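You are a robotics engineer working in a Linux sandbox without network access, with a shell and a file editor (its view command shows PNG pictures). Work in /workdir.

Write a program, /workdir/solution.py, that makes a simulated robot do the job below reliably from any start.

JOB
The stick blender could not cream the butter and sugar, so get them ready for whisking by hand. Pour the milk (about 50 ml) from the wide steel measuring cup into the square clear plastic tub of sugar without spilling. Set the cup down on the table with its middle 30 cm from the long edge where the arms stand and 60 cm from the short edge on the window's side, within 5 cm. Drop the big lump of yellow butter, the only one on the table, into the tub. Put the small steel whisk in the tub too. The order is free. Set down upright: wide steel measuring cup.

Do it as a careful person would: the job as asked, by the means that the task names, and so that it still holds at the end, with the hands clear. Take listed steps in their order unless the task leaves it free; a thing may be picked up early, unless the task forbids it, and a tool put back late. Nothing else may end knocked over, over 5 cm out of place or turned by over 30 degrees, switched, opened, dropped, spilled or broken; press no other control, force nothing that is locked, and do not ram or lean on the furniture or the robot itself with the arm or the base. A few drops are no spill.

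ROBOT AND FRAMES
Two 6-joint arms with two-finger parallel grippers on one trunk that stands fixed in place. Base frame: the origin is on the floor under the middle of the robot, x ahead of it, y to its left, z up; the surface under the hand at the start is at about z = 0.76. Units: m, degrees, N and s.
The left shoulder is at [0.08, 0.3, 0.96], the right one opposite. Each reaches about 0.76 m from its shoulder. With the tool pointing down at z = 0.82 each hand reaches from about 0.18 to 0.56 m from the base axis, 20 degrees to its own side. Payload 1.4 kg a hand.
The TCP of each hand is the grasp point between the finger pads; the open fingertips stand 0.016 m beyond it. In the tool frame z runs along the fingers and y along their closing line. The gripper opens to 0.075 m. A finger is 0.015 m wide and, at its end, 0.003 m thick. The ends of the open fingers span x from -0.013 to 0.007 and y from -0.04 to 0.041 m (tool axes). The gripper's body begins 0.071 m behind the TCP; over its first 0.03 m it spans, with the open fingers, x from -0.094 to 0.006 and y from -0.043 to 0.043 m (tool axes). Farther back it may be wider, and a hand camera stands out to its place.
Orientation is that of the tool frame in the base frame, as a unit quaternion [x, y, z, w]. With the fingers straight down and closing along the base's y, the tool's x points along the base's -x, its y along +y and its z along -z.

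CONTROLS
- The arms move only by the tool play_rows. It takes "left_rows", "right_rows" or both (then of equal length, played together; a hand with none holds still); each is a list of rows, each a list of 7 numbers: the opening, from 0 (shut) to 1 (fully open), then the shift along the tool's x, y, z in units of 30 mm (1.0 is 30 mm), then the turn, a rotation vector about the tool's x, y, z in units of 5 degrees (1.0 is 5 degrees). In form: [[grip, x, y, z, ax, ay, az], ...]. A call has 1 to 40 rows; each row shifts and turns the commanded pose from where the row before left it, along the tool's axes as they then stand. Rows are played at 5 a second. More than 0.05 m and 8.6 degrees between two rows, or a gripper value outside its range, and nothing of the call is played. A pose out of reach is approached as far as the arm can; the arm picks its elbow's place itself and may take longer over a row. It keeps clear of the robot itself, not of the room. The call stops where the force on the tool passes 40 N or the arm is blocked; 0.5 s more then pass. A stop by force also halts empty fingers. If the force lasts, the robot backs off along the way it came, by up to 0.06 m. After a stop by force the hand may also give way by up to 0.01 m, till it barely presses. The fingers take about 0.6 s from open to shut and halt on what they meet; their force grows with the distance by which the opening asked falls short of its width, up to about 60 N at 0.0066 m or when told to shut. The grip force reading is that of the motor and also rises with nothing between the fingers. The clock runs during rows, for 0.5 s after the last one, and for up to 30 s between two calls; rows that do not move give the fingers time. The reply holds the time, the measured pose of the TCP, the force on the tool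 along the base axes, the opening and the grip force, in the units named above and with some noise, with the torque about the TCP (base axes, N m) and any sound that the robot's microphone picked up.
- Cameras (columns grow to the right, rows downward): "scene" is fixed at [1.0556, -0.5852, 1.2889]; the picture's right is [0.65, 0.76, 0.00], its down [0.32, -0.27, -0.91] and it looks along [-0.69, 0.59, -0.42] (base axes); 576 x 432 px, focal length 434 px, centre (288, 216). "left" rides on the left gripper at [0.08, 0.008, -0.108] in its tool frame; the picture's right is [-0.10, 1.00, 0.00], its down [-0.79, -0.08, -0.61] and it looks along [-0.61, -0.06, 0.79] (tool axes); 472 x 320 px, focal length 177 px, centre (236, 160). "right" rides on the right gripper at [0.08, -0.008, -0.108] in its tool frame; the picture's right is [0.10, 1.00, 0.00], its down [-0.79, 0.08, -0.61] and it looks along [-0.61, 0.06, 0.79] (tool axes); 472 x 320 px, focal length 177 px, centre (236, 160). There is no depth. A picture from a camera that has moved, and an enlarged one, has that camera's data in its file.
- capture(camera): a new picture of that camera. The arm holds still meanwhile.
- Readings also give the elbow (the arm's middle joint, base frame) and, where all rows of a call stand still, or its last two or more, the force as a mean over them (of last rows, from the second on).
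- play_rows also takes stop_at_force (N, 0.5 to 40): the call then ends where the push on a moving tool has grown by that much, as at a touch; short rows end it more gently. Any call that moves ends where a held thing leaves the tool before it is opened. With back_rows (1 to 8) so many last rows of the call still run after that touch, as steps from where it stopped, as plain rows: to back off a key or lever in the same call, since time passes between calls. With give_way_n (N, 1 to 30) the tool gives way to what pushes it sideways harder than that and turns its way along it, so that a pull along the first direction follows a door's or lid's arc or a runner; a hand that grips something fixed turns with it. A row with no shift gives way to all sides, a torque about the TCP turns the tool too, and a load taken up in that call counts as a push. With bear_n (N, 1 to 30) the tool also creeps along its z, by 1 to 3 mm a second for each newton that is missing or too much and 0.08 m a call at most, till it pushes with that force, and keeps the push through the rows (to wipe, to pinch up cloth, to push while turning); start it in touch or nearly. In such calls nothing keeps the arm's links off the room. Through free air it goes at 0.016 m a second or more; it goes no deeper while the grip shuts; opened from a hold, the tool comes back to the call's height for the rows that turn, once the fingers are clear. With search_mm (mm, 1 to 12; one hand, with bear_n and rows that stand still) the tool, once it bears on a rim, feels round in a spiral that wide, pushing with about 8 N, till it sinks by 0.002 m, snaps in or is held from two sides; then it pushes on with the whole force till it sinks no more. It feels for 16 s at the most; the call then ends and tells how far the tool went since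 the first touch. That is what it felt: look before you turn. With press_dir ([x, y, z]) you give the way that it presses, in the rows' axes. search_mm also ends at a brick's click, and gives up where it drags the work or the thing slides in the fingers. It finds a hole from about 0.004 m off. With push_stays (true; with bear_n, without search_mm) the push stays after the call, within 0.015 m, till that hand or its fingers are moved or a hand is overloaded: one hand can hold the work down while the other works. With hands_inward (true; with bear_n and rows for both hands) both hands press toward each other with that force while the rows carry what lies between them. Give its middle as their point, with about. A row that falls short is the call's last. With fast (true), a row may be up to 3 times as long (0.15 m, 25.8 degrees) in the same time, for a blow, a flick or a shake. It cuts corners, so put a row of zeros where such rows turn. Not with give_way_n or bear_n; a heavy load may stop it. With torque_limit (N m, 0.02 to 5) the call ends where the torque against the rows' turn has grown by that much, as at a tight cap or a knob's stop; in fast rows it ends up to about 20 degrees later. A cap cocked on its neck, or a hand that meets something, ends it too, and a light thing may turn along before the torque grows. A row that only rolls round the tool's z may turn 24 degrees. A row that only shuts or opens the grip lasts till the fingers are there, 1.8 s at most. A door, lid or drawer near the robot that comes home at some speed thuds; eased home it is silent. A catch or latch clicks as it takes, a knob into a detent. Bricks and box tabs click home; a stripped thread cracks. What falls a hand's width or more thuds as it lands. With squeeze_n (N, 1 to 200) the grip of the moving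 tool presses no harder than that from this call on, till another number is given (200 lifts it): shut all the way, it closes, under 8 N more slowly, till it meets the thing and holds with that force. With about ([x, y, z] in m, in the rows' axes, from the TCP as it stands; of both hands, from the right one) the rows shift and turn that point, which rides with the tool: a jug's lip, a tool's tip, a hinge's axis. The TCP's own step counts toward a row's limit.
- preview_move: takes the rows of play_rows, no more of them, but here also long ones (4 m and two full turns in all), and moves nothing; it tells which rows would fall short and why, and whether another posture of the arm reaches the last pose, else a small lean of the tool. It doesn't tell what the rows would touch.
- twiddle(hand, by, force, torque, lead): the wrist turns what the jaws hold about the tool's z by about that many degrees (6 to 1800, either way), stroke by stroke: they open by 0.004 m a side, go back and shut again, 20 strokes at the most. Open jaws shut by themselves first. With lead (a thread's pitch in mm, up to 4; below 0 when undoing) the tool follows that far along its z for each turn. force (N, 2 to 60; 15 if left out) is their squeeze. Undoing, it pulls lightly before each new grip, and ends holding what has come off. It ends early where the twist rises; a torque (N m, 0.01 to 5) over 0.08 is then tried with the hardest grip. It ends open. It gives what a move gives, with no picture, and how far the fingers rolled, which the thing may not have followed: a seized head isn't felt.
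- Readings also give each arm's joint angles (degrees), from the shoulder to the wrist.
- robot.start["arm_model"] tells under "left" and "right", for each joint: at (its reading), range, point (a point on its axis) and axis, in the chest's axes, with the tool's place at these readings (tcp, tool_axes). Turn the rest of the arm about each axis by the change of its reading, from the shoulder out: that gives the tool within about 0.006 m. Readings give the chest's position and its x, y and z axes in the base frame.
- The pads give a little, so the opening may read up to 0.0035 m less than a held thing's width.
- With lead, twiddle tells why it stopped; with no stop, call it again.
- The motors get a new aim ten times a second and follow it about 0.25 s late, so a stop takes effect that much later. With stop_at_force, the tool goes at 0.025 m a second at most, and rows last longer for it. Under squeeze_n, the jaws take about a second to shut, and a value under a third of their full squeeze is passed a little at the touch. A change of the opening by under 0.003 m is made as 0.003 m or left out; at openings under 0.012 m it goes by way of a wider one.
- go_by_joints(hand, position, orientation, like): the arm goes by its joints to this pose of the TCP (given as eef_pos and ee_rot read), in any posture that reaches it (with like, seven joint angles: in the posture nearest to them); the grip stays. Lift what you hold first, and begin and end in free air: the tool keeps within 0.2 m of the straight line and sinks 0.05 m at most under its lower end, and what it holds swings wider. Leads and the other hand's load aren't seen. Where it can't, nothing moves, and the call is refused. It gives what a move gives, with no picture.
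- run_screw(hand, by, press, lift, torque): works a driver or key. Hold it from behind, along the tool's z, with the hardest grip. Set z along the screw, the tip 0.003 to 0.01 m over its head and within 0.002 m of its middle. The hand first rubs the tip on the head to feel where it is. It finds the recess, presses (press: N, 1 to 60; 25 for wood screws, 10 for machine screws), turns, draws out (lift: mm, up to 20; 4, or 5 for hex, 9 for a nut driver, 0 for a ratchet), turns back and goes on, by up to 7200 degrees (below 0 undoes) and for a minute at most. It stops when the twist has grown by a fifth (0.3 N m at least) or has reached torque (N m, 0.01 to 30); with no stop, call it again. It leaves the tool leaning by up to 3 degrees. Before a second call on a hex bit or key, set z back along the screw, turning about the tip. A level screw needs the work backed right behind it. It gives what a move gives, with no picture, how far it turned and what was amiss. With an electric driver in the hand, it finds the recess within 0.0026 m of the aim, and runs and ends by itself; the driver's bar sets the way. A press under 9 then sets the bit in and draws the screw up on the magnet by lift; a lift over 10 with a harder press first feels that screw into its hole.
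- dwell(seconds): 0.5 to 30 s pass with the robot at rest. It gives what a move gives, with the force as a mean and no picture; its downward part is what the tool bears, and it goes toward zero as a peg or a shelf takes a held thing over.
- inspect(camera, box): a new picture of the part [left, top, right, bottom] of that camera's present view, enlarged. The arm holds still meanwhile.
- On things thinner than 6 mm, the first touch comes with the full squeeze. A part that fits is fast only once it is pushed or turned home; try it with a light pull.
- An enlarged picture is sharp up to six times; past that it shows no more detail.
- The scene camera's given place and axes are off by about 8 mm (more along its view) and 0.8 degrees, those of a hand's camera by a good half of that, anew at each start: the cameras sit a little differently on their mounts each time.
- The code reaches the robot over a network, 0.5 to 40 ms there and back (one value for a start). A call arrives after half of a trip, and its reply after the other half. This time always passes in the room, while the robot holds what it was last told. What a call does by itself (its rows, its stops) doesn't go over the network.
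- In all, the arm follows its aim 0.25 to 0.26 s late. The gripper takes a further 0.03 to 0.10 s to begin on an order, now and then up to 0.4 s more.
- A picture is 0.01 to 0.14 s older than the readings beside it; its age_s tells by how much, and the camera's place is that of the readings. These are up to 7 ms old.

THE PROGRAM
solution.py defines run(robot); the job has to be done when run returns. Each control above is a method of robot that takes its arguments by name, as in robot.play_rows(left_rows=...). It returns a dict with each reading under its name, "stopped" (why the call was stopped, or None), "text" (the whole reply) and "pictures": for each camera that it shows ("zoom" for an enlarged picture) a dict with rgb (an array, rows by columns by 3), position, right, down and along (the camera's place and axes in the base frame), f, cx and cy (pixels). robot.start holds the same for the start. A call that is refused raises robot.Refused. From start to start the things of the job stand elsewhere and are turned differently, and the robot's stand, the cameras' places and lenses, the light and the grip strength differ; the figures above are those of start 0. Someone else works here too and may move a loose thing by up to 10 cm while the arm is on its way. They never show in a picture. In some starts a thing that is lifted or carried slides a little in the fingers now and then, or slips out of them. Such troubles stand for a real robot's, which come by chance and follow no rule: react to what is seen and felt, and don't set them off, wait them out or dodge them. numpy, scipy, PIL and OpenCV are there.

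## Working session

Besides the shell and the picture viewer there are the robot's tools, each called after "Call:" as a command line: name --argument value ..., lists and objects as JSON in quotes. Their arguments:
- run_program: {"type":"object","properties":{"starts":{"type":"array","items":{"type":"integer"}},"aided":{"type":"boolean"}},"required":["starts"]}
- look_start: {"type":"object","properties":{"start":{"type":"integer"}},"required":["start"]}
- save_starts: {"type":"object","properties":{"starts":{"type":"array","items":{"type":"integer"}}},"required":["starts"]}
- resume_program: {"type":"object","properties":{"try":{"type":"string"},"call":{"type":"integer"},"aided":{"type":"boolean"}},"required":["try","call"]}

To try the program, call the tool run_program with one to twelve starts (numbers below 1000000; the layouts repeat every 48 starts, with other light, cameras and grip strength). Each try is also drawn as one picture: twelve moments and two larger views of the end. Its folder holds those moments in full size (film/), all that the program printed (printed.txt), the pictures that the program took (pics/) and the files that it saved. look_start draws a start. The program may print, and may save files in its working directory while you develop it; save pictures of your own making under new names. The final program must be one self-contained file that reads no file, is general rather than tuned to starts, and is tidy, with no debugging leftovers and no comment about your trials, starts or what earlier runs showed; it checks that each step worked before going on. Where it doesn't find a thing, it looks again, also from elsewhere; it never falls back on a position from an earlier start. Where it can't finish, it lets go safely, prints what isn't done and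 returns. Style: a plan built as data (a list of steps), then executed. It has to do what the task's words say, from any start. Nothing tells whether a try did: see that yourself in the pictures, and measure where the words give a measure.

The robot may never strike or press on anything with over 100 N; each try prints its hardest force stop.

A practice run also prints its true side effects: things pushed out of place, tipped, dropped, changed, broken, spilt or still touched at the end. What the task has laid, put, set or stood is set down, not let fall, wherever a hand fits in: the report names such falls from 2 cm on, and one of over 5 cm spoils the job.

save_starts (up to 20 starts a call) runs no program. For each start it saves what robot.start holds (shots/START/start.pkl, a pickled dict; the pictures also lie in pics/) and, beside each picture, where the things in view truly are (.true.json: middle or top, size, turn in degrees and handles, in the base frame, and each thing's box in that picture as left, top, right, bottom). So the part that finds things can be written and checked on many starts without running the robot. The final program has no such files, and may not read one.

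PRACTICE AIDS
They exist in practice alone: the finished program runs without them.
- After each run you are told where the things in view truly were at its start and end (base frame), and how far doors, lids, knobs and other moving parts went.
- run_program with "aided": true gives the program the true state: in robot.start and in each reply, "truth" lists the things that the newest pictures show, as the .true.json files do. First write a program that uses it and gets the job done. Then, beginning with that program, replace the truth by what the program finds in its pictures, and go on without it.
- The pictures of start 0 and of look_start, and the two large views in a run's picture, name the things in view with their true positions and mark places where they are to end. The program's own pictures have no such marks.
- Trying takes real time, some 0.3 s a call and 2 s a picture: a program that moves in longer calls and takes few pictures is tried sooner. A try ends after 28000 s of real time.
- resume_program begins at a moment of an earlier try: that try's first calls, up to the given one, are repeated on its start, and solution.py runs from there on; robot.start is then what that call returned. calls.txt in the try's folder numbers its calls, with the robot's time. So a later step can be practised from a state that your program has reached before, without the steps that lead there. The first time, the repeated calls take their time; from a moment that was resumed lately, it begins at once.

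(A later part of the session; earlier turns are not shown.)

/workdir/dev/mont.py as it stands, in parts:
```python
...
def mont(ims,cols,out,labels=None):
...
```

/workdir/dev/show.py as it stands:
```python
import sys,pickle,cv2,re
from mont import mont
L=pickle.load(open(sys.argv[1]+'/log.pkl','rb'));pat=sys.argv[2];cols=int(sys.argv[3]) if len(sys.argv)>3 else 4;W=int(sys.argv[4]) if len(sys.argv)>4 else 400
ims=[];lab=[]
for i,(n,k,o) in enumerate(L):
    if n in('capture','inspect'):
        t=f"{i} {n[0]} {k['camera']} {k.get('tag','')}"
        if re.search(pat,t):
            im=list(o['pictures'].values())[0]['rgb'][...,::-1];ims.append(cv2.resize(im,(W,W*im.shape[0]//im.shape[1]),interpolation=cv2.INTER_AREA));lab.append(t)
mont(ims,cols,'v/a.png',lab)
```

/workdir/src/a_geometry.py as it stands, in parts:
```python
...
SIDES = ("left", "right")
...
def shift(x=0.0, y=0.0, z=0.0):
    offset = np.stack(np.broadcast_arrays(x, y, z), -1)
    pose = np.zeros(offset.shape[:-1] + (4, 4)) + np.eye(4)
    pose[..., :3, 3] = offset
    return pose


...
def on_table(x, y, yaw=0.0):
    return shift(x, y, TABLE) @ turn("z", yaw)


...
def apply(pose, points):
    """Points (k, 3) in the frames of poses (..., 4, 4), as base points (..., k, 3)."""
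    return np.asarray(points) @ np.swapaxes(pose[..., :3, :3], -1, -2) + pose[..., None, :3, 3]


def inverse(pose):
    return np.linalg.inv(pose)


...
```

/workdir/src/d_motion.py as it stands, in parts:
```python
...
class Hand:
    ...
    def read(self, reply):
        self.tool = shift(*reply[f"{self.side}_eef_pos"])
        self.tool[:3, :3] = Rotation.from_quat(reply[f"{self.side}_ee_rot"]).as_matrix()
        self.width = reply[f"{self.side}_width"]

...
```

```bash
cd /workdir; for s in 1 2 3 4 5 6 7 8; do echo "== $s"; grep -E "TRUE.*(survey|look|near|stage|park|edge|above)" runs/007_start$s/printed.txt | cut -c1-150 | head -14; done; cat dev/reg.py dev/reg2.py dev/mont.py
```

```text
== 1
     TRUE 30 stage butter [0.536, -0.088, 1.034] -> [0.583, -0.066, 0.954] -61.0 48
     TRUE 32 above butter butter [0.583, -0.066, 0.954] -> [0.585, -0.064, 0.881] -61.0 47
     TRUE 72 stage cup [0.601, -0.125, 0.98] -> [0.612, -0.106, 0.961] -17.0 3
     TRUE 73 stage cup [0.612, -0.106, 0.961] -> [0.612, -0.103, 0.959] -17.0 3
     TRUE 74 stage cup [0.612, -0.103, 0.959] -> [0.616, -0.102, 0.962] -17.0 3
     TRUE 111 stage whisk [0.594, -0.052, 1.015] -> [0.595, -0.051, 0.913] -89.0 72
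== 2
     TRUE 30 stage butter [0.585, -0.053, 1.047] -> [0.654, -0.02, 0.993] 116.0 44
     TRUE 32 above butter butter [0.654, -0.02, 0.993] -> [0.657, -0.019, 0.941] 116.0 44
     TRUE 73 stage cup [0.581, 0.002, 0.981] -> [0.609, 0.005, 0.957] -78.0 1
     TRUE 74 stage cup [0.609, 0.005, 0.957] -> [0.618, 0.012, 0.976] -78.0 1
     TRUE 75 stage cup [0.618, 0.012, 0.976] -> [0.617, 0.011, 0.972] -78.0 1
     TRUE 112 stage whisk [0.67, -0.027, 1.037] -> [0.673, -0.028, 0.933] 80.0 97
== 3
     TRUE 30 stage butter [0.497, -0.098, 1.066] -> [0.538, -0.08, 0.983] 122.0 44
     TRUE 32 above butter butter [0.538, -0.08, 0.983] -> [0.538, -0.081, 0.911] 122.0 43
     TRUE 71 stage cup [0.464, -0.111, 0.98] -> [0.49, -0.109, 0.962] -86.0 2
     TRUE 72 stage cup [0.49, -0.109, 0.962] -> [0.495, -0.113, 0.968] -86.0 1
     TRUE 73 stage cup [0.495, -0.113, 0.968] -> [0.493, -0.111, 0.959] -86.0 2
     TRUE 110 stage whisk [0.549, -0.098, 1.008] -> [0.548, -0.098, 0.914] 167.0 79
== 4
     TRUE 30 stage butter [0.568, -0.147, 1.03] -> [0.629, -0.131, 0.973] -74.0 48
     TRUE 32 above butter butter [0.629, -0.131, 0.973] -> [0.635, -0.131, 0.921] -74.0 49
     TRUE 73 stage butter [0.634, -0.122, 0.803] -> [0.633, -0.119, 0.802] -73.0 53
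     TRUE 73 stage cup [0.63, -0.21, 0.989] -> [0.644, -0.187, 0.975] -32.0 2
     TRUE 74 stage butter [0.633, -0.119, 0.802] -> [0.63, -0.114, 0.8] -73.0 61
     TRUE 74 stage cup [0.644, -0.187, 0.975] -> [0.644, -0.185, 0.969] -32.0 2
     TRUE 75 stage cup [0.644, -0.185, 0.969] -> [0.648, -0.185, 0.973] -32.0 2
     TRUE 111 stage whisk [0.628, -0.136, 1.028] -> [0.63, -0.135, 0.923] 35.0 93
== 5
     TRUE 30 stage butter [0.575, -0.054, 0.999] -> [0.646, -0.103, 0.987] 55.0 50
     TRUE 32 above butter butter [0.646, -0.103, 0.987] -> [0.647, -0.104, 0.934] 55.0 50
     TRUE 55 stage cup [0.633, -0.187, 0.989] -> [0.646, -0.166, 0.97] -31.0 1
     TRUE 56 stage cup [0.646, -0.166, 0.97] -> [0.655, -0.163, 0.977] -31.0 0
     TRUE 57 stage cup [0.655, -0.163, 0.977] -> [0.653, -0.163, 0.972] -31.0 1
     TRUE 94 stage whisk [0.645, -0.101, 1.026] -> [0.648, -0.101, 0.923] -108.0 85
== 6
     TRUE 19 look butter butter [0.368, -0.206, 0.789] -> [0.362, -0.303, 0.789] -168.0 0
     TRUE 38 stage butter [0.571, -0.045, 1.04] -> [0.631, -0.013, 0.97] -66.0 18
     TRUE 40 above butter butter [0.631, -0.013, 0.97] -> [0.634, -0.012, 0.914] -66.0 18
     TRUE 80 stage cup [0.559, 0.026, 0.989] -> [0.583, 0.021, 0.969] -101.0 6
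     TRUE 81 stage cup [0.583, 0.021, 0.969] -> [0.589, 0.027, 0.979] -102.0 6
     TRUE 138 stage whisk [0.654, -0.019, 1.011] -> [0.652, -0.02, 0.924] 168.0 85
== 7
     TRUE 31 stage butter [0.558, -0.093, 1.049] -> [0.606, -0.072, 0.968] 117.0 40
     TRUE 33 above butter butter [0.606, -0.072, 0.968] -> [0.609, -0.072, 0.897] 117.0 39
     TRUE 73 stage cup [0.541, -0.02, 0.987] -> [0.568, -0.033, 0.966] -115.0 2
     TRUE 74 stage cup [0.568, -0.033, 0.966] -> [0.571, -0.031, 0.974] -115.0 1
     TRUE 75 stage cup [0.571, -0.031, 0.974] -> [0.571, -0.032, 0.97] -115.0 2
     TRUE 100 look whisk whisk [0.498, -0.37, 0.783] -> [0.344, -0.343, 0.778] 8.0 62
== 8
     TRUE 30 stage butter [0.505, -0.128, 1.057] -> [0.548, -0.112, 0.974] -67.0 29
     TRUE 32 above butter butter [0.548, -0.112, 0.974] -> [0.549, -0.112, 0.914] -67.0 29
     TRUE 73 stage cup [0.541, -0.186, 0.984] -> [0.552, -0.162, 0.977] -22.0 3
     TRUE 74 stage cup [0.552, -0.162, 0.977] -> [0.552, -0.159, 0.974] -22.0 3
     TRUE 111 stage whisk [0.539, -0.116, 1.021] -> [0.543, -0.115, 0.922] -169.0 69
import pickle,cv2,numpy as np,json,sys,os
sys.path.insert(0,'/workdir/dev')
from mont import mont
from scipy.spatial.transform import Rotation as Rot
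from scipy.ndimage import map_coordinates
def rot(v): return Rot.from_rotvec(v).as_matrix()
def camR(p): return Rot.from_matrix(np.stack([p['right'],p['down'],p['along']],1)).as_matrix()
def truth(s):
    s%=48;T={}
    for c in ['scene','left','right']:
        for t in json.load(open(f'/workdir/shots/{s}/pics/000_{c}.true.json'))['things']: T.setdefault(t['name'],t)
    return T
def corner(T):
    if 'sponge' in T: c=T['sponge']['centre'];return np.array([c[0]-0.12,c[1]+1.25,0.76])
    c=T['baking table']['top'];return np.array([c[0]-0.49,c[1]+0.66,0.76])
RES=0.001;X0,Y0=0.0,-1.34;NX,NY=600,1340
def grid(c,res=RES):
    xs=np.arange(X0,X0+NX*RES-1e-9,res);ys=np.arange(Y0,Y0+NY*RES-1e-9,res)
    return np.stack(list(np.meshgrid(xs,ys,indexing='ij'))+[np.zeros((len(xs),len(ys)))],-1)+c
def wood(rgb):
    f=cv2.GaussianBlur(rgb.astype('f4'),(0,0),1.0)+1
    r,g,b=f[...,0],f[...,1],f[...,2]
    h=(g-b)/(r-b+1e-3)
    m=(r-b>0.17*r)&(h>0.1)&(h<0.6)&(r>70)&(r<254)
    return cv2.erode(m.astype('u1'),np.ones((5,5),'u1'))>0
def rectify(p,R,t,c,res=RES):
    X=(grid(c,res)-t)@R;z=np.maximum(X[...,2],1e-3)
    u=(p['cx']+p['f']*X[...,0]/z-0.5).astype('f4');v=(p['cy']+p['f']*X[...,1]/z-0.5).astype('f4')
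    g=np.log(p['rgb'][...,:2].astype('f4').mean(-1)+5)
    im=cv2.remap(g,u,v,1);m=cv2.remap(wood(p['rgb']).astype('f4'),u,v,1)>0.99
    d=np.linalg.norm(X,axis=-1);foot=z*d/p['f']/(t[2]-0.76)
    return im,m,foot
def band(im,m,s1,s2):
    m=m.astype('f4');B=lambda a,s:cv2.GaussianBlur(a,(0,0),s)
    return B(im*m,s1)/(B(m,s1)+1e-4)-B(im*m,s2)/(B(m,s2)+1e-4)
def register(p,c,M,W,R=None,t=None,levels=((0.008,1.2,5),(0.004,1,5),(0.002,1,6)),prior=1.0):
    R0,t0=camR(p),np.array(p['position'],float)
    if R is None: R,t=R0,t0
    for res,s1,s2 in levels:
        k=int(round(res/RES));Ms=cv2.GaussianBlur(M,(0,0),k*0.4)[::k,::k];Ws=W[::k,::k]
        G=grid(c,res)
        for it in range(12):
            im,m,foot=rectify(p,R,t,c,res);m&=(Ws>0)&(foot<0.008)
            a=band(im,m,s1,s2);b=band(Ms,m,s1,s2)
            gx,gy=np.gradient((a+b)/2,res);mm=cv2.erode(m.astype('u1'),np.ones((3,3),'u1'))>0
            e=(a-b)[mm];D=(G-t)[mm];g=np.stack([gx[mm],gy[mm]],1)
            g3=np.concatenate([g,(-(g*D[:,:2]).sum(1)/D[:,2])[:,None]],1)
            J=np.concatenate([np.cross(D,g3),g3],1)
            w=1/(1+(e/0.012)**2)**2/(1+(foot[mm]/0.002)**2)
            P=np.diag([1/.06**2]*3+[1/.015**2]*3)*prior*0.012**2*10
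            x0=np.r_[Rot.from_matrix(R@R0.T).as_rotvec(),t-t0]
            dx=np.linalg.solve(J.T@(J*w[:,None])+P,J.T@(w*e)-P@x0)*1.5
            R=rot(dx[:3])@R;t=t+dx[3:]
            if np.abs(dx).max()<1e-4: break
    q=np.corrcoef(np.clip(a[mm],-.04,.04),np.clip(b[mm],-.04,.04))[0,1]
    return R,t,q
def build(items):
    S=np.zeros((NX,NY));W=np.zeros((NX,NY))
    for p,R,t,c in items:
        im,m,foot=rectify(p,R,t,c);h=band(im,m,0.5,50)
        w=m*cv2.GaussianBlur(m.astype('f4'),(0,0),10)**4/(0.001+foot)**2*(foot<0.008)
        S+=np.clip(h,-.3,.3)*w;W+=w
    return (S/(W+1e-6)).astype('f4'),W
if __name__=='__main__':
    items=[]
    for s in range(36):
        d=pickle.load(open(f'shots/{s}/start.pkl','rb'));p=d['pictures']['scene']
        items.append([p,camR(p),p['position'],corner(truth(s))])
    for it in range(3):
        M,W=build(items);E=[]
        for i in items:
            i[1],i[2],q=register(i[0],i[3],M,W,i[1],i[2],prior=10)
            E.append(np.r_[np.degrees(Rot.from_matrix(i[1]@camR(i[0]).T).as_rotvec()),(i[2]-i[0]['position'])*1000,q])
        print(np.mean(E,0).round(2),np.std(E,0).round(2))
    M,W=build(items);pickle.dump((M,W),open('dev/map0.pkl','wb'))
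    cv2.imwrite('v/a.png',np.clip(128+M*700,0,255).astype('u1'))
from reg import *
np.set_printoptions(precision=1,suppress=True,linewidth=200)
M,W=pickle.load(open('dev/map1.pkl','rb'))
W=W.copy();W[350:,690:]=0;W[480:]=0
def best(p,c,M,W):
    out=[]
    for e in [(0,0,0),(0,3,0),(0,-3,0),(3,0,0),(-3,0,0),(0,0,3),(0,0,-3)]:
        R=rot(np.radians(e))@camR(p)
        R,t,q=register(p,c,M,W,R,p['position'],levels=((0.008,1.5,6),(0.004,1,5)));out.append((q,R,t))
        if q>0.7:break
    q,R,t=max(out,key=lambda o:o[0])
    return register(p,c,M,W,R,t,levels=((0.002,1,6),))
def err(p,R,t): return np.r_[np.degrees(Rot.from_matrix(R@camR(p).T).as_rotvec()),(t-p['position'])*1000]
if __name__=='__main__':
  A={'left':[],'right':[]};items=[]
  for s in range(20):
    d=pickle.load(open(f'shots/{s}/start.pkl','rb'));o=[]
    for side in A:
        p=d['pictures'][side];c=corner(truth(s));R,t,q=best(p,c,M,W);o+=[err(p,R,t),round(q,2)]
        if q>0.5:A[side].append(err(p,R,t));items.append((p,R,t,c))
    print(s,*o)
  for side in A: print(side,np.mean(A[side],0),np.std(A[side],0))
  L=pickle.load(open('runs/004_start0/log.pkl','rb'))
  for n,k,o in L:
    if n=='capture':
        p=o['pictures'][k['camera']];R,t,q=best(p,corner(truth(0)),M,W);print(k,p['position']*100,err(p,R,t),round(q,2))
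import sys,cv2,numpy as np
def mont(ims,cols,out,labels=None):
    h=max(i.shape[0] for i in ims);w=max(i.shape[1] for i in ims)
    rows=(len(ims)+cols-1)//cols
    M=np.zeros((rows*h,cols*w,3),np.uint8)
    for k,i in enumerate(ims):
        i=i.copy()
        if i.ndim==2: i=cv2.cvtColor(i,cv2.COLOR_GRAY2BGR)
        if labels: cv2.putText(i,str(labels[k]),(4,16),0,0.5,(0,255,0),1)
        M[k//cols*h:k//cols*h+i.shape[0],k%cols*w:k%cols*w+i.shape[1]]=i
    cv2.imwrite(out,M)
if __name__=='__main__':
    out=sys.argv[1];cols=int(sys.argv[2])
    mont([cv2.imread(f) for f in sys.argv[3:]],cols,out,[f[-30:] for f in sys.argv[3:]])
```

```bash
cd /workdir; cat runs/007_start7/printed.txt | cut -c1-170 | tail -40; ls runs/007_start7 runs/007_start7/film
```

```text
pour 0.6924521399808523 160.0 130.0
     TRUE 70 carry cup [0.461, 0.103, 0.81] -> [0.541, -0.02, 0.987] -114.0 2
     TRUE 73 stage cup [0.541, -0.02, 0.987] -> [0.568, -0.033, 0.966] -115.0 2
     TRUE 74 stage cup [0.568, -0.033, 0.966] -> [0.571, -0.031, 0.974] -115.0 1
     TRUE 75 stage cup [0.571, -0.031, 0.974] -> [0.571, -0.032, 0.97] -115.0 2
     TRUE 77 pour cup [0.571, -0.032, 0.97] -> [0.575, -0.06, 0.962] -128.0 45
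   pour t 98.9 w 0.0168 F [-2.8, -1.2, -5.5] lag [ -1.1  -0.9 -17.7]
     TRUE 80 pour cup [0.575, -0.06, 0.962] -> [0.591, -0.08, 0.961] -152.0 79
   pour t 103.6 w 0.0168 F [-5.5, 0.9, 0.6] lag [0.3 1.  0.5]
     TRUE 83 pour cup [0.591, -0.081, 0.96] -> [0.61, -0.099, 0.938] 175.0 115
   pour t 108.2 w 0.0168 F [1.6, -0.5, 2.0] lag [ 3.1  1.6 -0.1]
     TRUE 88 poured cup [0.61, -0.099, 0.938] -> [0.573, -0.034, 0.971] -112.0 5
     TRUE 90 carry cup [0.573, -0.034, 0.971] -> [0.571, 0.084, 0.815] -53.0 7
   over t 121.6 w 0.0165 F [-2.5, -1.6, 1.2] lag [-1.4  0.1 -0.2]
     STOP 92 lower stopped in row 2 (right hand): the force on the tool changed by as much as was asked; the commanded pose now lies on the row's line, as far along as th
   lowered t 122.6 w 0.0165 F [-3.5, -1.9, 0.5] lag [0. 0. 0.]
    height 0.0136
     TRUE 94 lowered cup cup [0.572, 0.084, 0.814] -> [0.569, 0.082, 0.808] -53.0 0
goal [0.58 0.1 ] {'name': 'wide steel measuring cup', 'centre': [0.569, 0.082, 0.808], 'size': [0.058, 0.1, 0.097], 'yaw': -53.0, 'tilt': 0, 'foot_top_z': [0.76, 0.857]}
whisk right [ 0.64  0.   -0.77] 0.014 False
     TRUE 100 look whisk whisk [0.498, -0.37, 0.783] -> [0.344, -0.343, 0.778] 8.0 62
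      heard thud, thud, thud, thud
whisk right [-0.17  0.   -0.98] 0.014 True
   down t 145.2 w 0.0446 F [0.0, 1.2, 2.4] lag [ 6.3  0.  -0. ]
     TRUE 112 down whisk [0.344, -0.343, 0.778] -> [0.346, -0.348, 0.778] 13.0 62
   shut t 147.4 w 0.0168 F [-0.7, 0.8, 1.5] lag [ 4.4 -0.6 -1.1]
     TRUE 114 lift whisk [0.346, -0.348, 0.778] -> [0.341, -0.347, 0.792] 13.0 62
   lift t 149.2 w 0.0168 F [0.2, 0.1, -3.6] lag [ 0.   0.1 -5.7]
     TRUE 116 carry whisk [0.341, -0.347, 0.792] -> [0.343, -0.342, 0.791] -76.0 59
   over t 155.6 w 0.0168 F [-1.0, 0.8, -0.2] lag [ 4.  -2.4 -1.1]
     TRUE 118 lower whisk [0.343, -0.342, 0.791] -> [0.344, -0.343, 0.78] -76.0 59
     STOP 118 lower stopped in row 5 (right hand): the force on the tool changed by as much as was asked; the commanded pose now lies on the row's line, as far along as t
   lowered t 157.1 w 0.0168 F [1.1, 0.6, 0.4] lag [0. 0. 0.]
    height 0.0073
whisk right [ 0.  0. -1.] 0.014 False
   down t 172.9 w 0.0449 F [0.3, 0.1, 1.9] lag [3.2 0.1 2.4]
   shut t 175.1 w 0.0168 F [0.1, -0.3, 0.6] lag [2.8 0.2 1.9]
     TRUE 132 lift whisk [0.344, -0.344, 0.78] -> [0.341, -0.346, 0.78] -73.0 54
     STOP 132 lift stopped in row 6 (right hand): the held thing left the tool; the commanded pose is now the measured one
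TROUBLE the right hand stopped: stopped in row 6 (right hand): the held thing left the tool; the commanded pose is now the measured one
runs/007_start7:
calls.txt
film
film.png
log.pkl
pics
printed.txt
solution.py

runs/007_start7/film:
00_0s.png
01_20s.png
02_32s.png
03_48s.png
04_62s.png
05_80s.png
06_89s.png
07_104s.png
08_117s.png
09_138s.png
10_156s.png
11_177s.png
```

```bash
cd /workdir; cat runs/007_start7/calls.txt | sed -n 92,104p | cut -c1-200; cat > dev/t7.py <<'E'
import pickle,sys,numpy as np
exec(open('src/a_geometry.py').read());exec(open('src/c_planning.py').read())
L=pickle.load(open('runs/007_start7/log.pkl','rb'))
for i in range(94,102):
    n,k,o=L[i];print(i,n,k.get('tag'),o['time'],o.get('right_eef_pos'),o.get('right_joint angles'),o.get('heard'),len(k.get('right_rows',[])),[ (t['name'],t['centre']) for t in o.get('truth',[]) if 'whisk' in t['name']])
E
python dev/t7.py; python dev/mont.py v/a.png 3 runs/007_start7/film/0[6-9]*.png runs/007_start7/film/1*.png
```

```text
92 122.7 s capture
93 123.8 s play_rows
94 126.0 s play_rows
95 126.0 s capture
96 130.8 s play_rows
97 130.8 s capture
98 130.9 s inspect
99 132.8 s play_rows
100 134.0 s play_rows
101 134.0 s capture
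102 135.3 s play_rows
103 138.3 s play_rows
104 138.3 s capture
94 play_rows lowered cup 126.0 [0.5014, 0.0371, 0.873] [36.7, 33.9, 0.0, 103.0, -13.7, 87.5, -1.3] None 8 [('small steel whisk', [0.498, -0.37, 0.783])]Traceback (most recent call last):
  File "/workdir/dev/t7.py", line 5, in <module>
    n,k,o=L[i];print(i,n,k.get('tag'),o['time'],o.get('right_eef_pos'),o.get('right_joint angles'),o.get('heard'),len(k.get('right_rows',[])),[ (t['name'],t['centre']) for t in o.get('truth',[]) if 'whisk' in t['name']])
                                      ~^^^^^^^^
KeyError: 'time'
```

View /workdir/v/a.png

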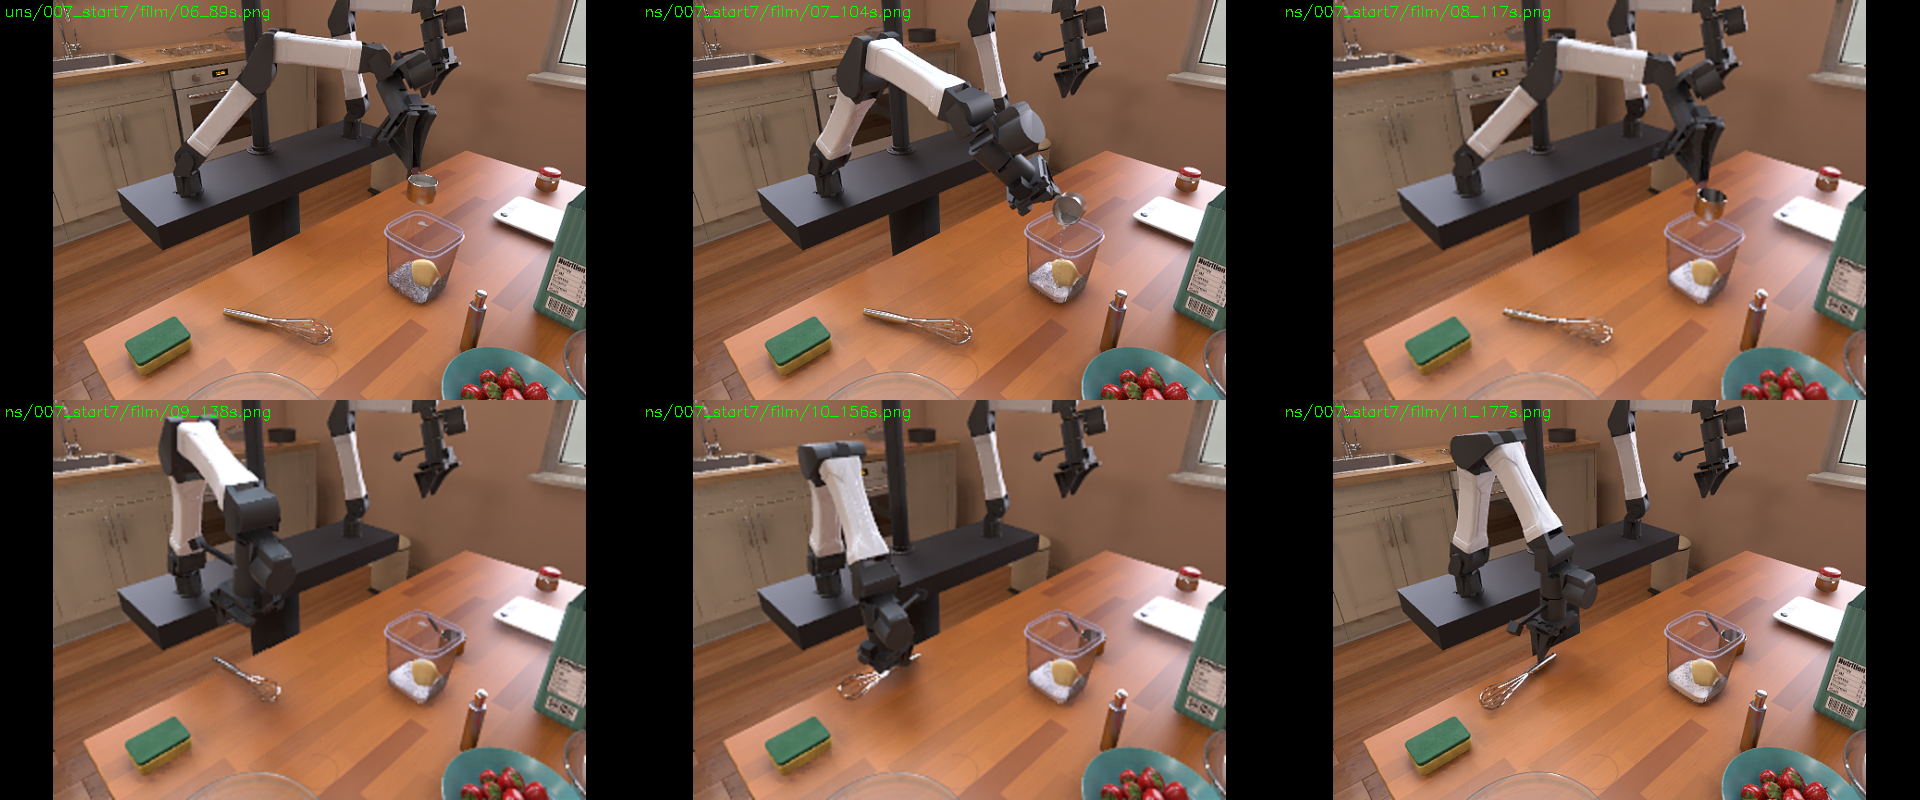

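```bash
cd /workdir; sed -i "s/o\['time'\]/o.get('time')/" dev/t7.py; python dev/t7.py | cut -c1-220; cd dev; cd ..; PYTHONPATH=dev python dev/show.py runs/007_start7 "^(9[5-9]|10[0-5]) " 3 472
```

```text
94 play_rows lowered cup 126.0 [0.5014, 0.0371, 0.873] [36.7, 33.9, 0.0, 103.0, -13.7, 87.5, -1.3] None 8 [('small steel whisk', [0.498, -0.37, 0.783])]
95 capture left cup None None None None 0 [('small steel whisk', [0.498, -0.37, 0.783])]
96 play_rows left cup 130.8 [0.3735, -0.4356, 0.8896] [-33.9, 5.0, 0.0, 124.4, 27.9, 56.6, -53.1] None 19 [('small steel whisk', [0.498, -0.37, 0.783])]
97 capture look whisk None None None None 0 [('small steel whisk', [0.498, -0.37, 0.783])]
98 inspect look whisk None None None None 0 [('small steel whisk', [0.498, -0.37, 0.783])]
99 play_rows look whisk 132.8 [0.4135, -0.4155, 0.8025] [-27.3, 21.0, 0.0, 129.2, 2.7, 58.6, -46.0] thud, thud, thud, thud 7 [('small steel whisk', [0.344, -0.343, 0.778])]
100 play_rows look whisk 134.0 [0.4099, -0.4128, 0.7992] [-27.2, 21.0, 0.0, 130.3, 1.8, 58.6, -45.9] None 3 [('small steel whisk', [0.344, -0.343, 0.778])]
101 capture near whisk None None None None 0 [('small steel whisk', [0.344, -0.343, 0.778])]Traceback (most recent call last):
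  File "/workdir/dev/show.py", line 1, in <module>
    import sys,pickle,cv2,re
ModuleNotFoundError: No module named 'cv2'
```

View /workdir/v/a.png

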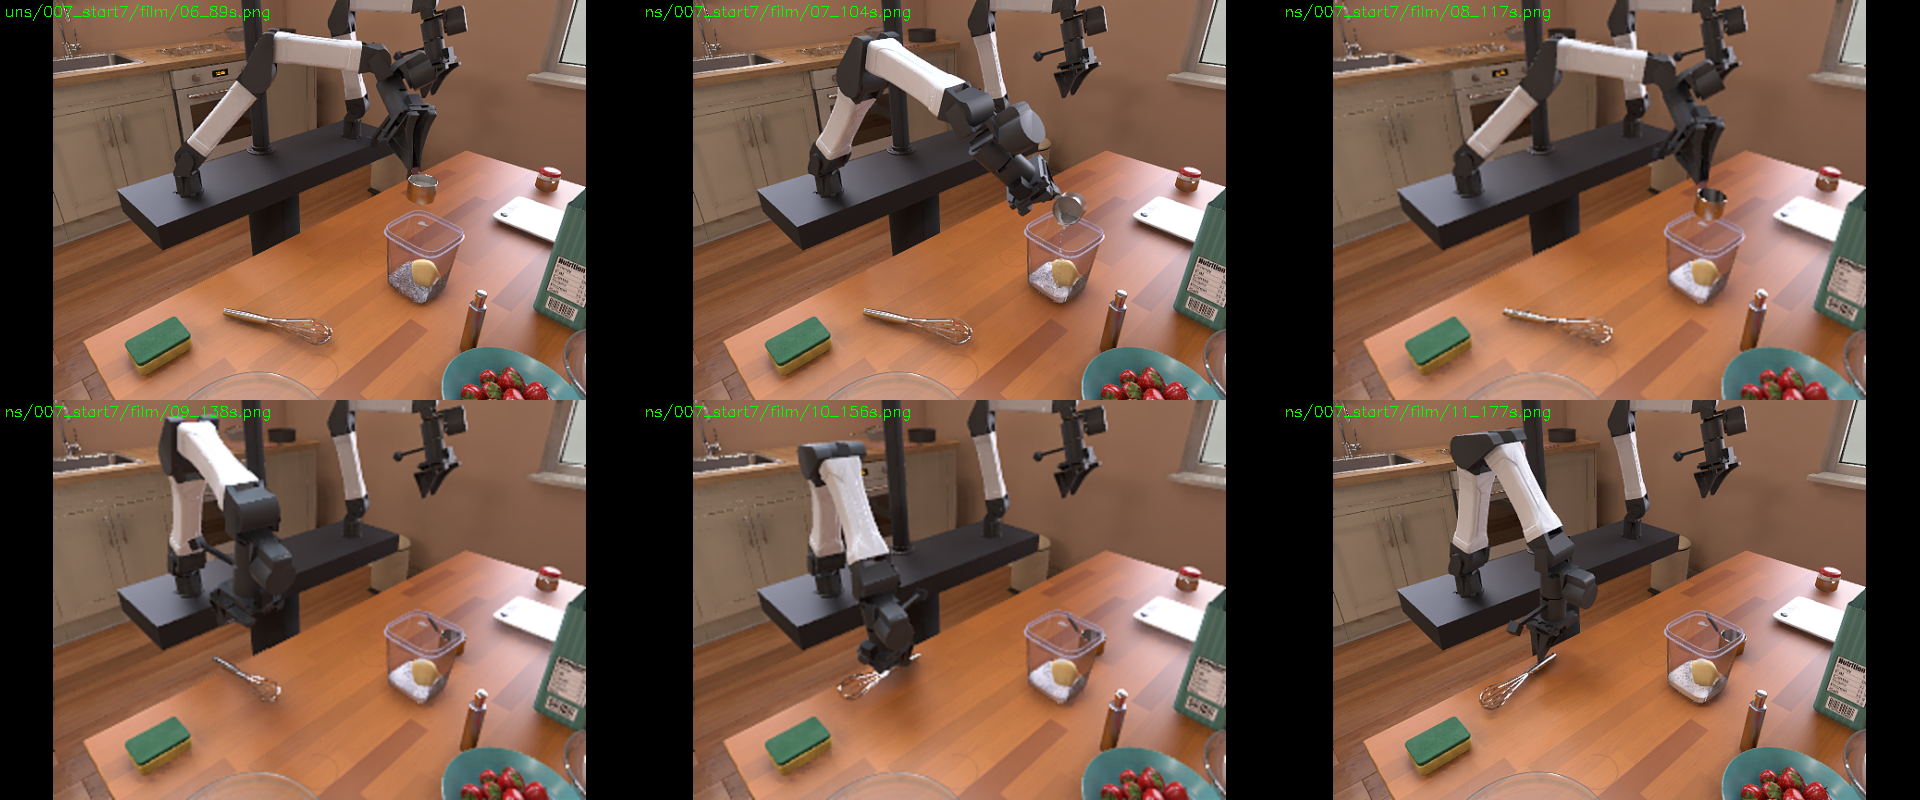

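```bash
cd /workdir; python dev/show.py runs/007_start7 "c .*(survey|edge|park|look|near)" 4 472
```

```text
(no output)
```

View /workdir/v/a.png

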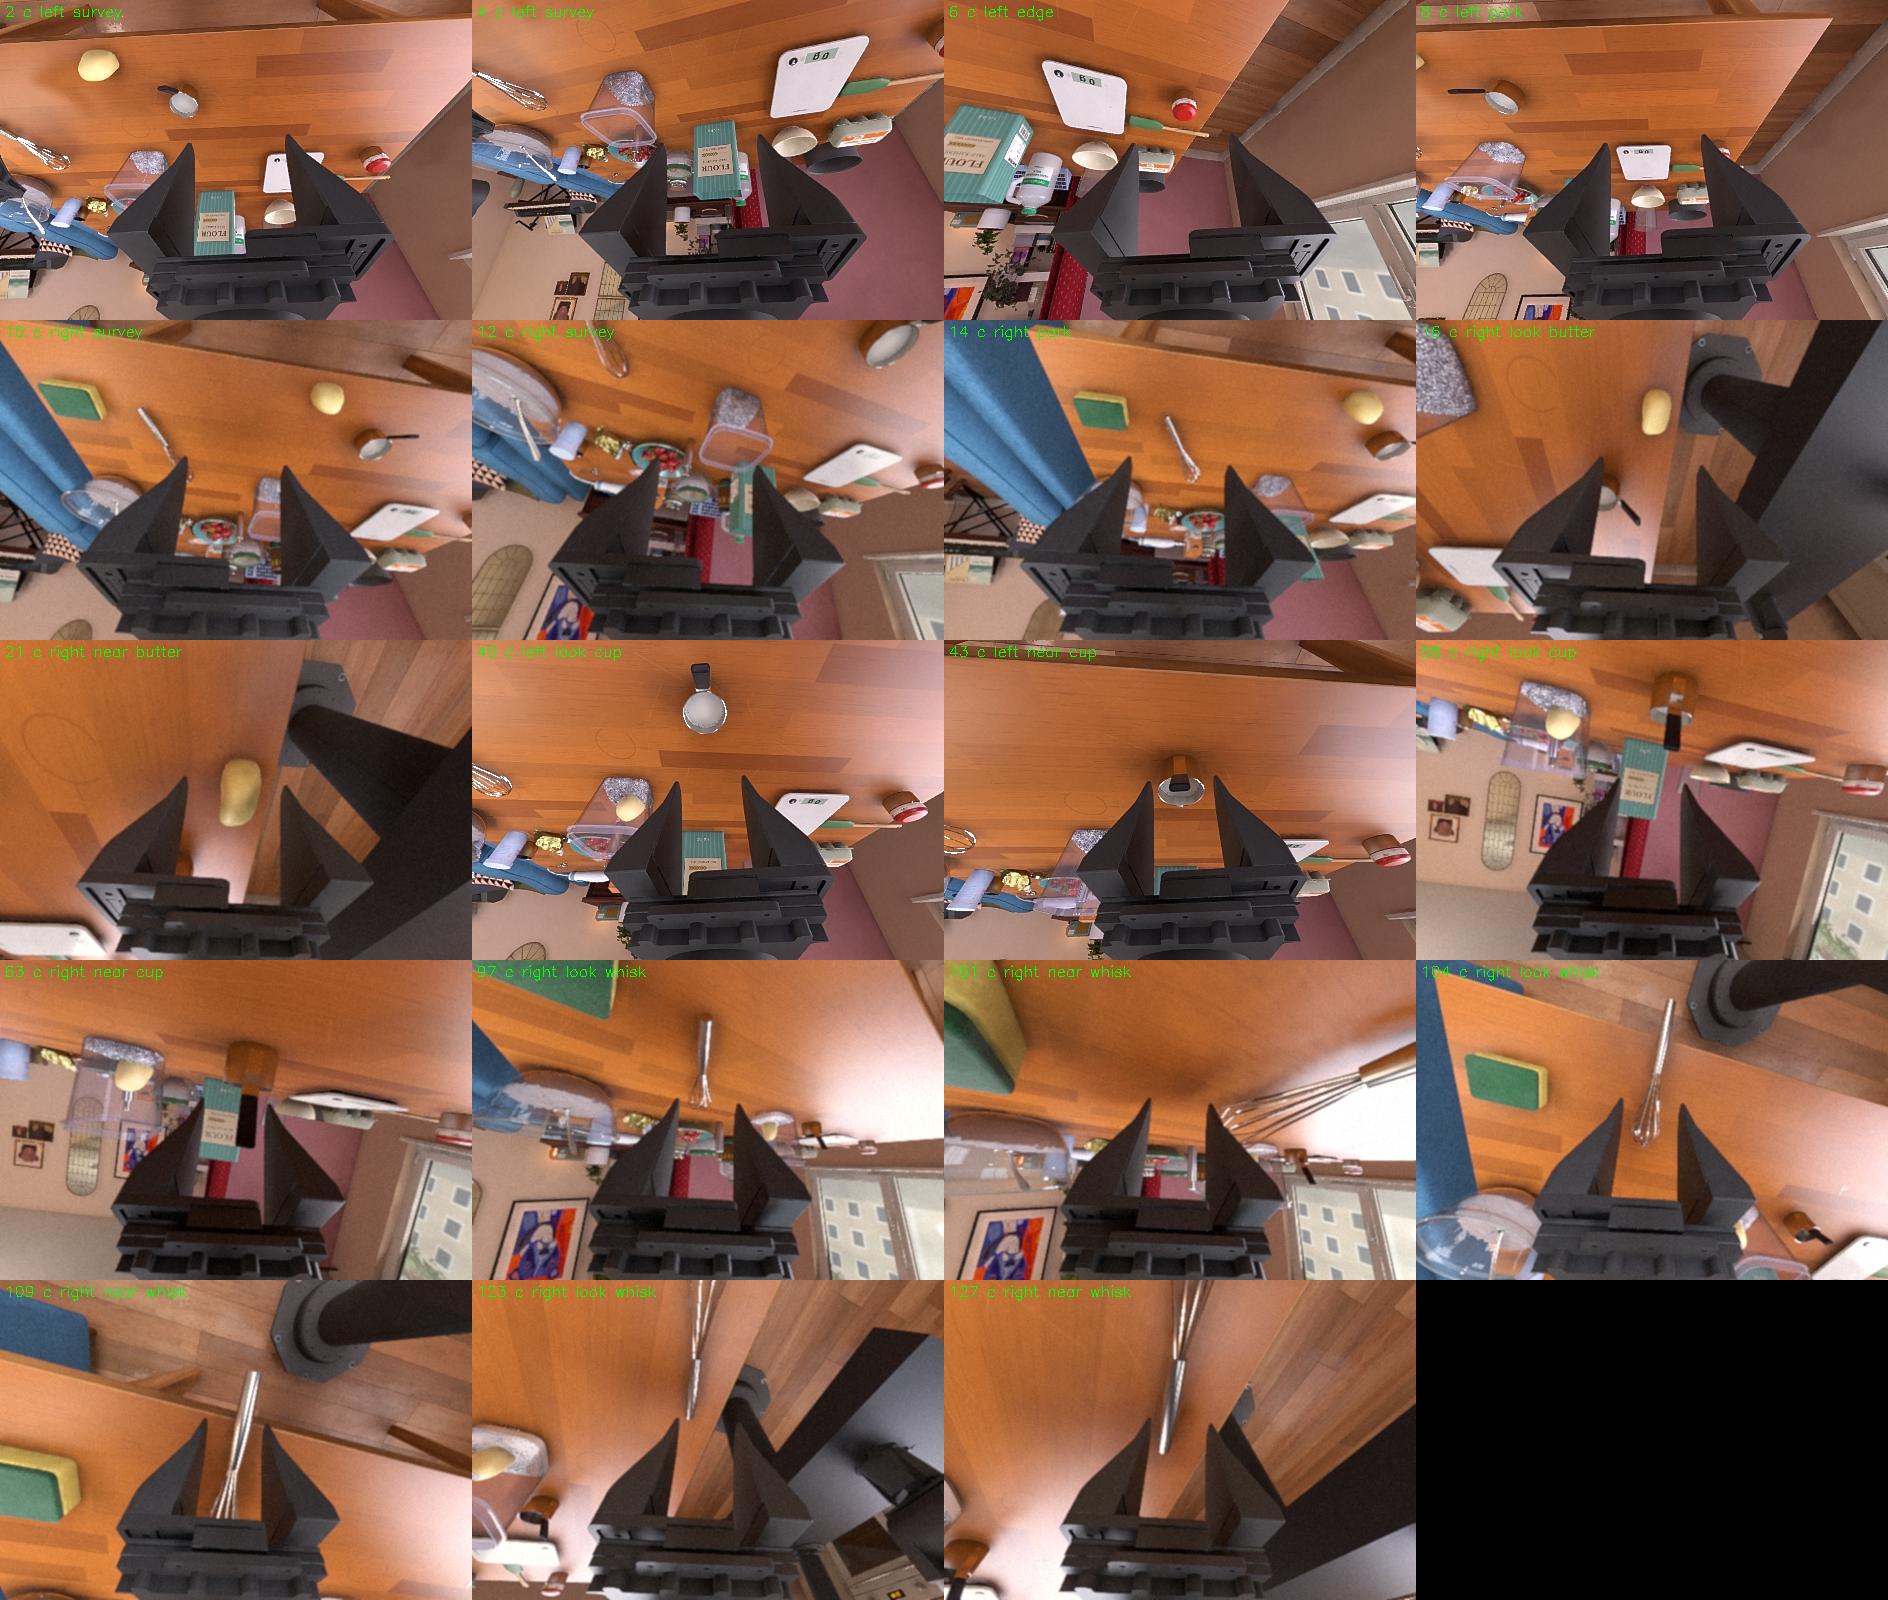

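```bash
cd /workdir; python dev/show.py runs/007_start6 "c (left|right) (shut|lifted|stage|above|dropped|poured|upright|over|lowered|left|inserted|end)" 6 320
```

```text
(no output)
```

View /workdir/v/a.png

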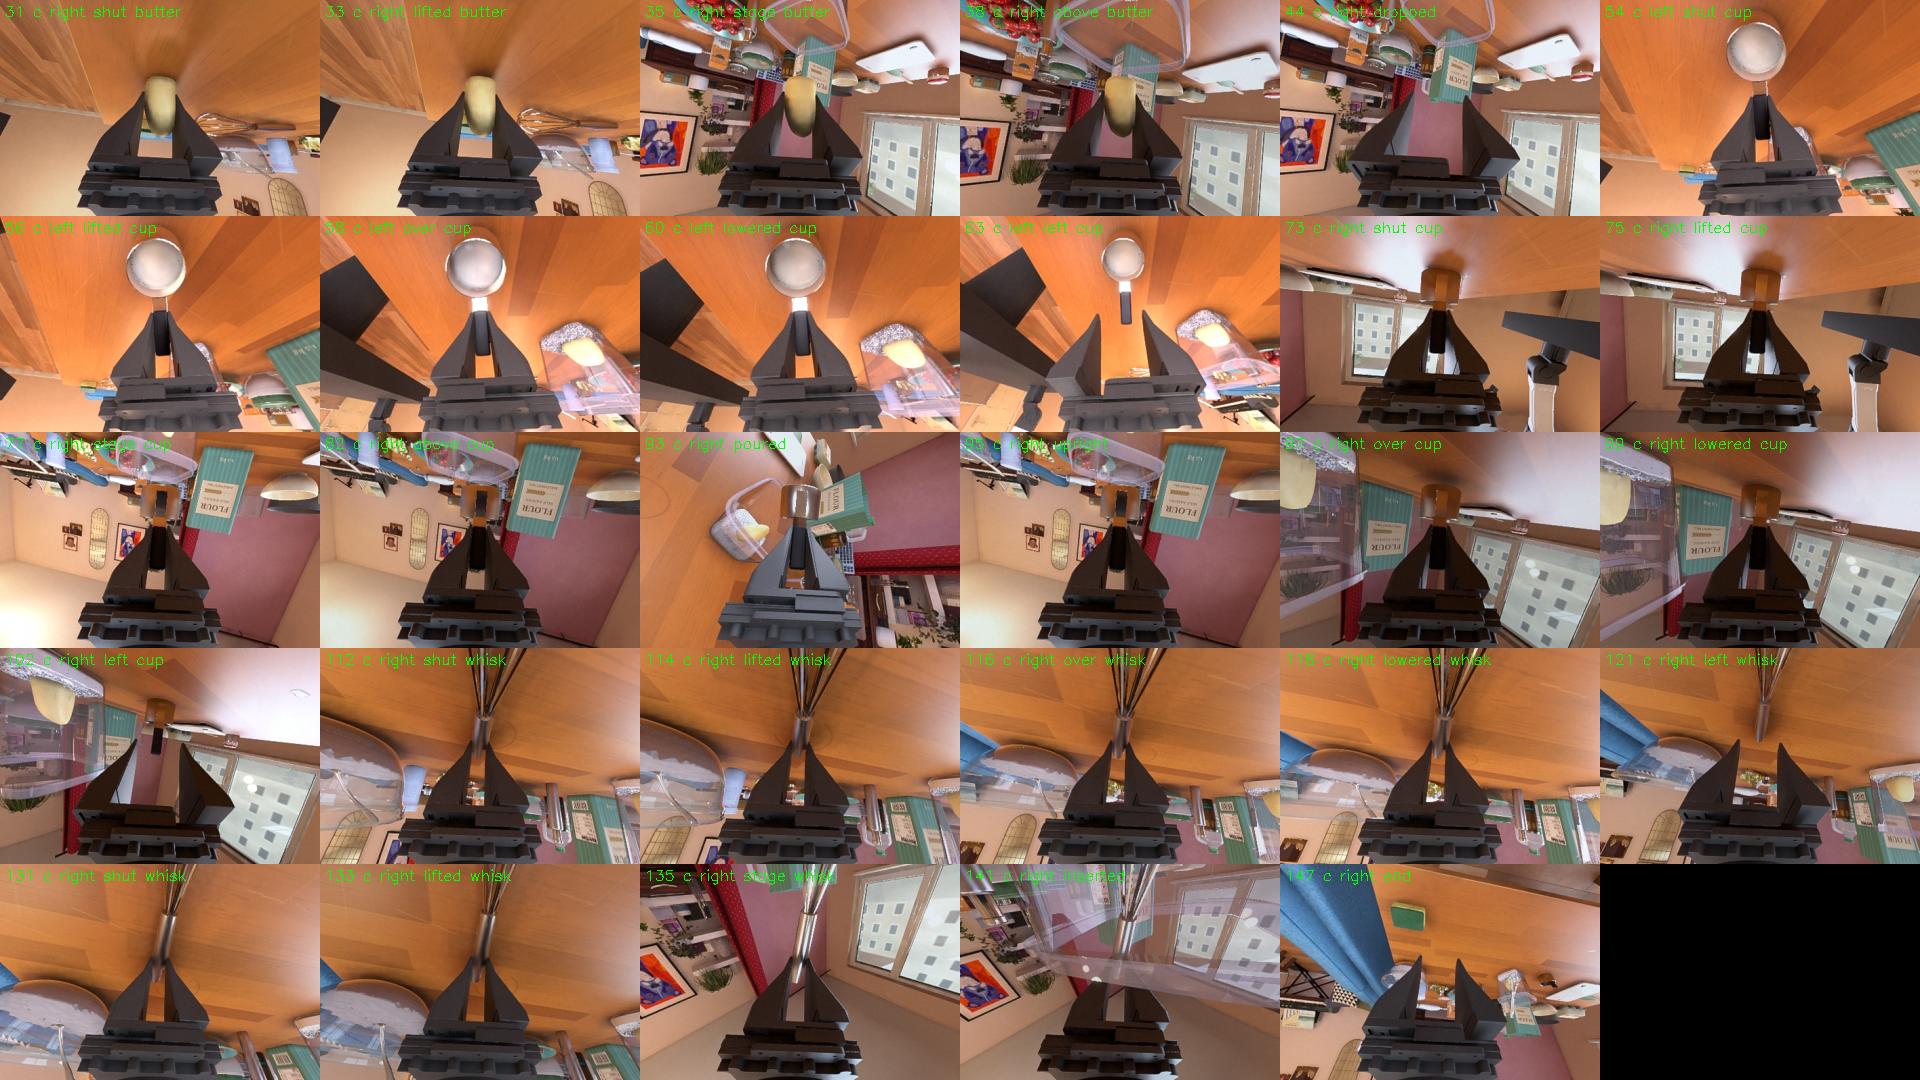

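```bash
cd /workdir; cat > dev/lib.py <<'E'
import pickle,sys,glob,re,cv2,numpy as np
sys.path.insert(0,'/workdir/dev')
from mont import mont
np.set_printoptions(precision=1,suppress=True,linewidth=200)
for _f in sorted(glob.glob('/workdir/src/[a-d]*.py')): exec(compile(open(_f).read(),_f,'exec'))
NAMES={'butter piece':'butter','clear plastic tub':'tub','wide steel measuring cup':'cup','small steel whisk':'whisk'}
def true_pose(k,t):
    p=on_table(*t['centre'][:2],t['yaw']+{'cup':-90,'butter':90}.get(k,0))
    return p@shift(x=-0.021) if k=='cup' else p
def walk(run):
    "yields (index,name,kwargs,reply,state) with state: T truth, tool/width/joints per side, corner"
    L=pickle.load(open(run+'/log.pkl','rb'));S={'T':{},'tool':{},'width':{},'joints':{},'corner':None}
    for i,(n,k,o) in enumerate(L):
        for t in o.get('truth',[]):
            if t['name']=='sponge' and S['corner'] is None: S['corner']=np.array(t['centre'][:2])+[-0.12,1.25]
            if t['name'] in NAMES: S['T']={**S['T'],NAMES[t['name']]:t}
        for s in SIDES:
            if s+'_eef_pos' in o:
                P=shift(*o[s+'_eef_pos']);P[:3,:3]=Rotation.from_quat(o[s+'_ee_rot']).as_matrix()
                S['tool']={**S['tool'],s:P};S['width']={**S['width'],s:o[s+'_width']}
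        yield i,n,k,o,dict(S)
E
cat > dev/t8.py <<'E'
from lib import *
for run in ['runs/006_start0']+sorted(glob.glob('runs/007_*')):
    ref=None;out=[]
    for i,n,k,o,S in walk(run):
        tag=k.get('tag','')
        if n=='capture' and k['camera']!='scene' and re.match('(shut|lifted|stage|above|over|upright|poured)',tag):
            w=tag.split();nm=w[1] if len(w)>1 else 'cup';s=k['camera']
            rel=apply(inverse(S['tool'][s]),[S['T'][nm]['centre']])[0]
            if w[0]=='shut': ref=rel;out.append('| '+nm);continue
            d=S['tool'][s][:3,:3]@(rel-ref)*1000
            if w[0]!='lifted': out.append(f"{w[0][:2]}({d[0]:.0f},{d[1]:.0f},{d[2]:.0f})")
    print(run[-6:],*out)
E
python dev/t8.py
```

```text
start0 | butter st(3,1,1) ab(4,0,1) | cup ov(6,3,4) | cup st(4,3,3) ab(4,3,3) po(10,-8,-5) up(6,1,3) ov(-0,2,1) | whisk st(4,-6,-4)
start1 | butter st(-4,-18,-19) ab(-5,-20,-19) | cup ov(-6,8,1) | cup st(2,5,-7) ab(3,0,-9) po(20,-6,-22) up(2,4,-8) ov(15,-10,-15) | whisk st(3,-6,-13)
start2 | butter st(2,1,3) ab(2,0,2) | cup ov(-1,1,0) | cup st(-1,1,4) ab(0,-1,3) po(-4,2,1) up(0,-1,3) ov(2,-3,1) | whisk st(11,1,1)
start3 | butter st(1,-1,3) ab(1,-2,3) | cup ov(1,2,-0) | cup st(1,0,-4) ab(-1,-2,-3) po(-2,-3,-3) up(2,1,-3) ov(0,-1,-0) | whisk st(-2,-4,-11)
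start4 | butter st(-4,2,3) ab(-4,1,3) | cup ov(0,2,1) | cup st(-0,2,3) ab(-0,-0,3) po(-2,1,-1) up(-1,3,3) ov(0,-0,1) | whisk st(0,-2,1)
start5 | butter st(-1,-1,-4) ab(0,-1,-4) | cup st(-2,5,5) ab(-1,2,4) po(-4,6,-9) up(-2,6,5) ov(0,-1,-0) | whisk st(-1,1,-3)
start6 | butter st(2,2,-2) ab(3,3,-3) | cup ov(-5,2,-1) | cup st(-4,5,8) ab(-5,6,8) po(5,2,-4) up(-3,4,8) ov(-5,2,4) | whisk ov(-1,1,0) | whisk st(4,3,-5)
start7 | butter st(5,9,-4) ab(5,9,-5) | cup ov(-1,-0,0) | cup st(2,7,3) ab(1,8,2) po(18,-10,-7) up(2,6,1) ov(-10,-2,-8) | whisk ov(-1,5,-1) | whisk
start8 | butter st(11,-1,-5) ab(12,-2,-5) | cup ov(-1,5,1) | cup st(3,11,6) ab(3,7,5) po(15,0,-22) up(2,10,5) ov(11,-1,-7) | whisk st(-1,-5,-7)
```

```bash
cd /workdir; cat > dev/t9.py <<'E'
from lib import *
ims=[];lab=[]
for run in sys.argv[1:]:
    for i,n,k,o,S in walk(run):
        tag=k.get('tag','')
        if n=='capture' and k['camera']!='scene' and re.match('(shut|lifted|stage|over|upright|poured)',tag):
            im=o['pictures'][k['camera']]['rgb'][40:250,166:326,::-1];ims.append(cv2.resize(im,None,fx=1.2,fy=1.2));lab.append(run[-1]+' '+tag)
mont(ims,9,'v/a.png',lab)
E
python dev/t9.py runs/007_start1 runs/007_start8
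```

```text
(no output)
```

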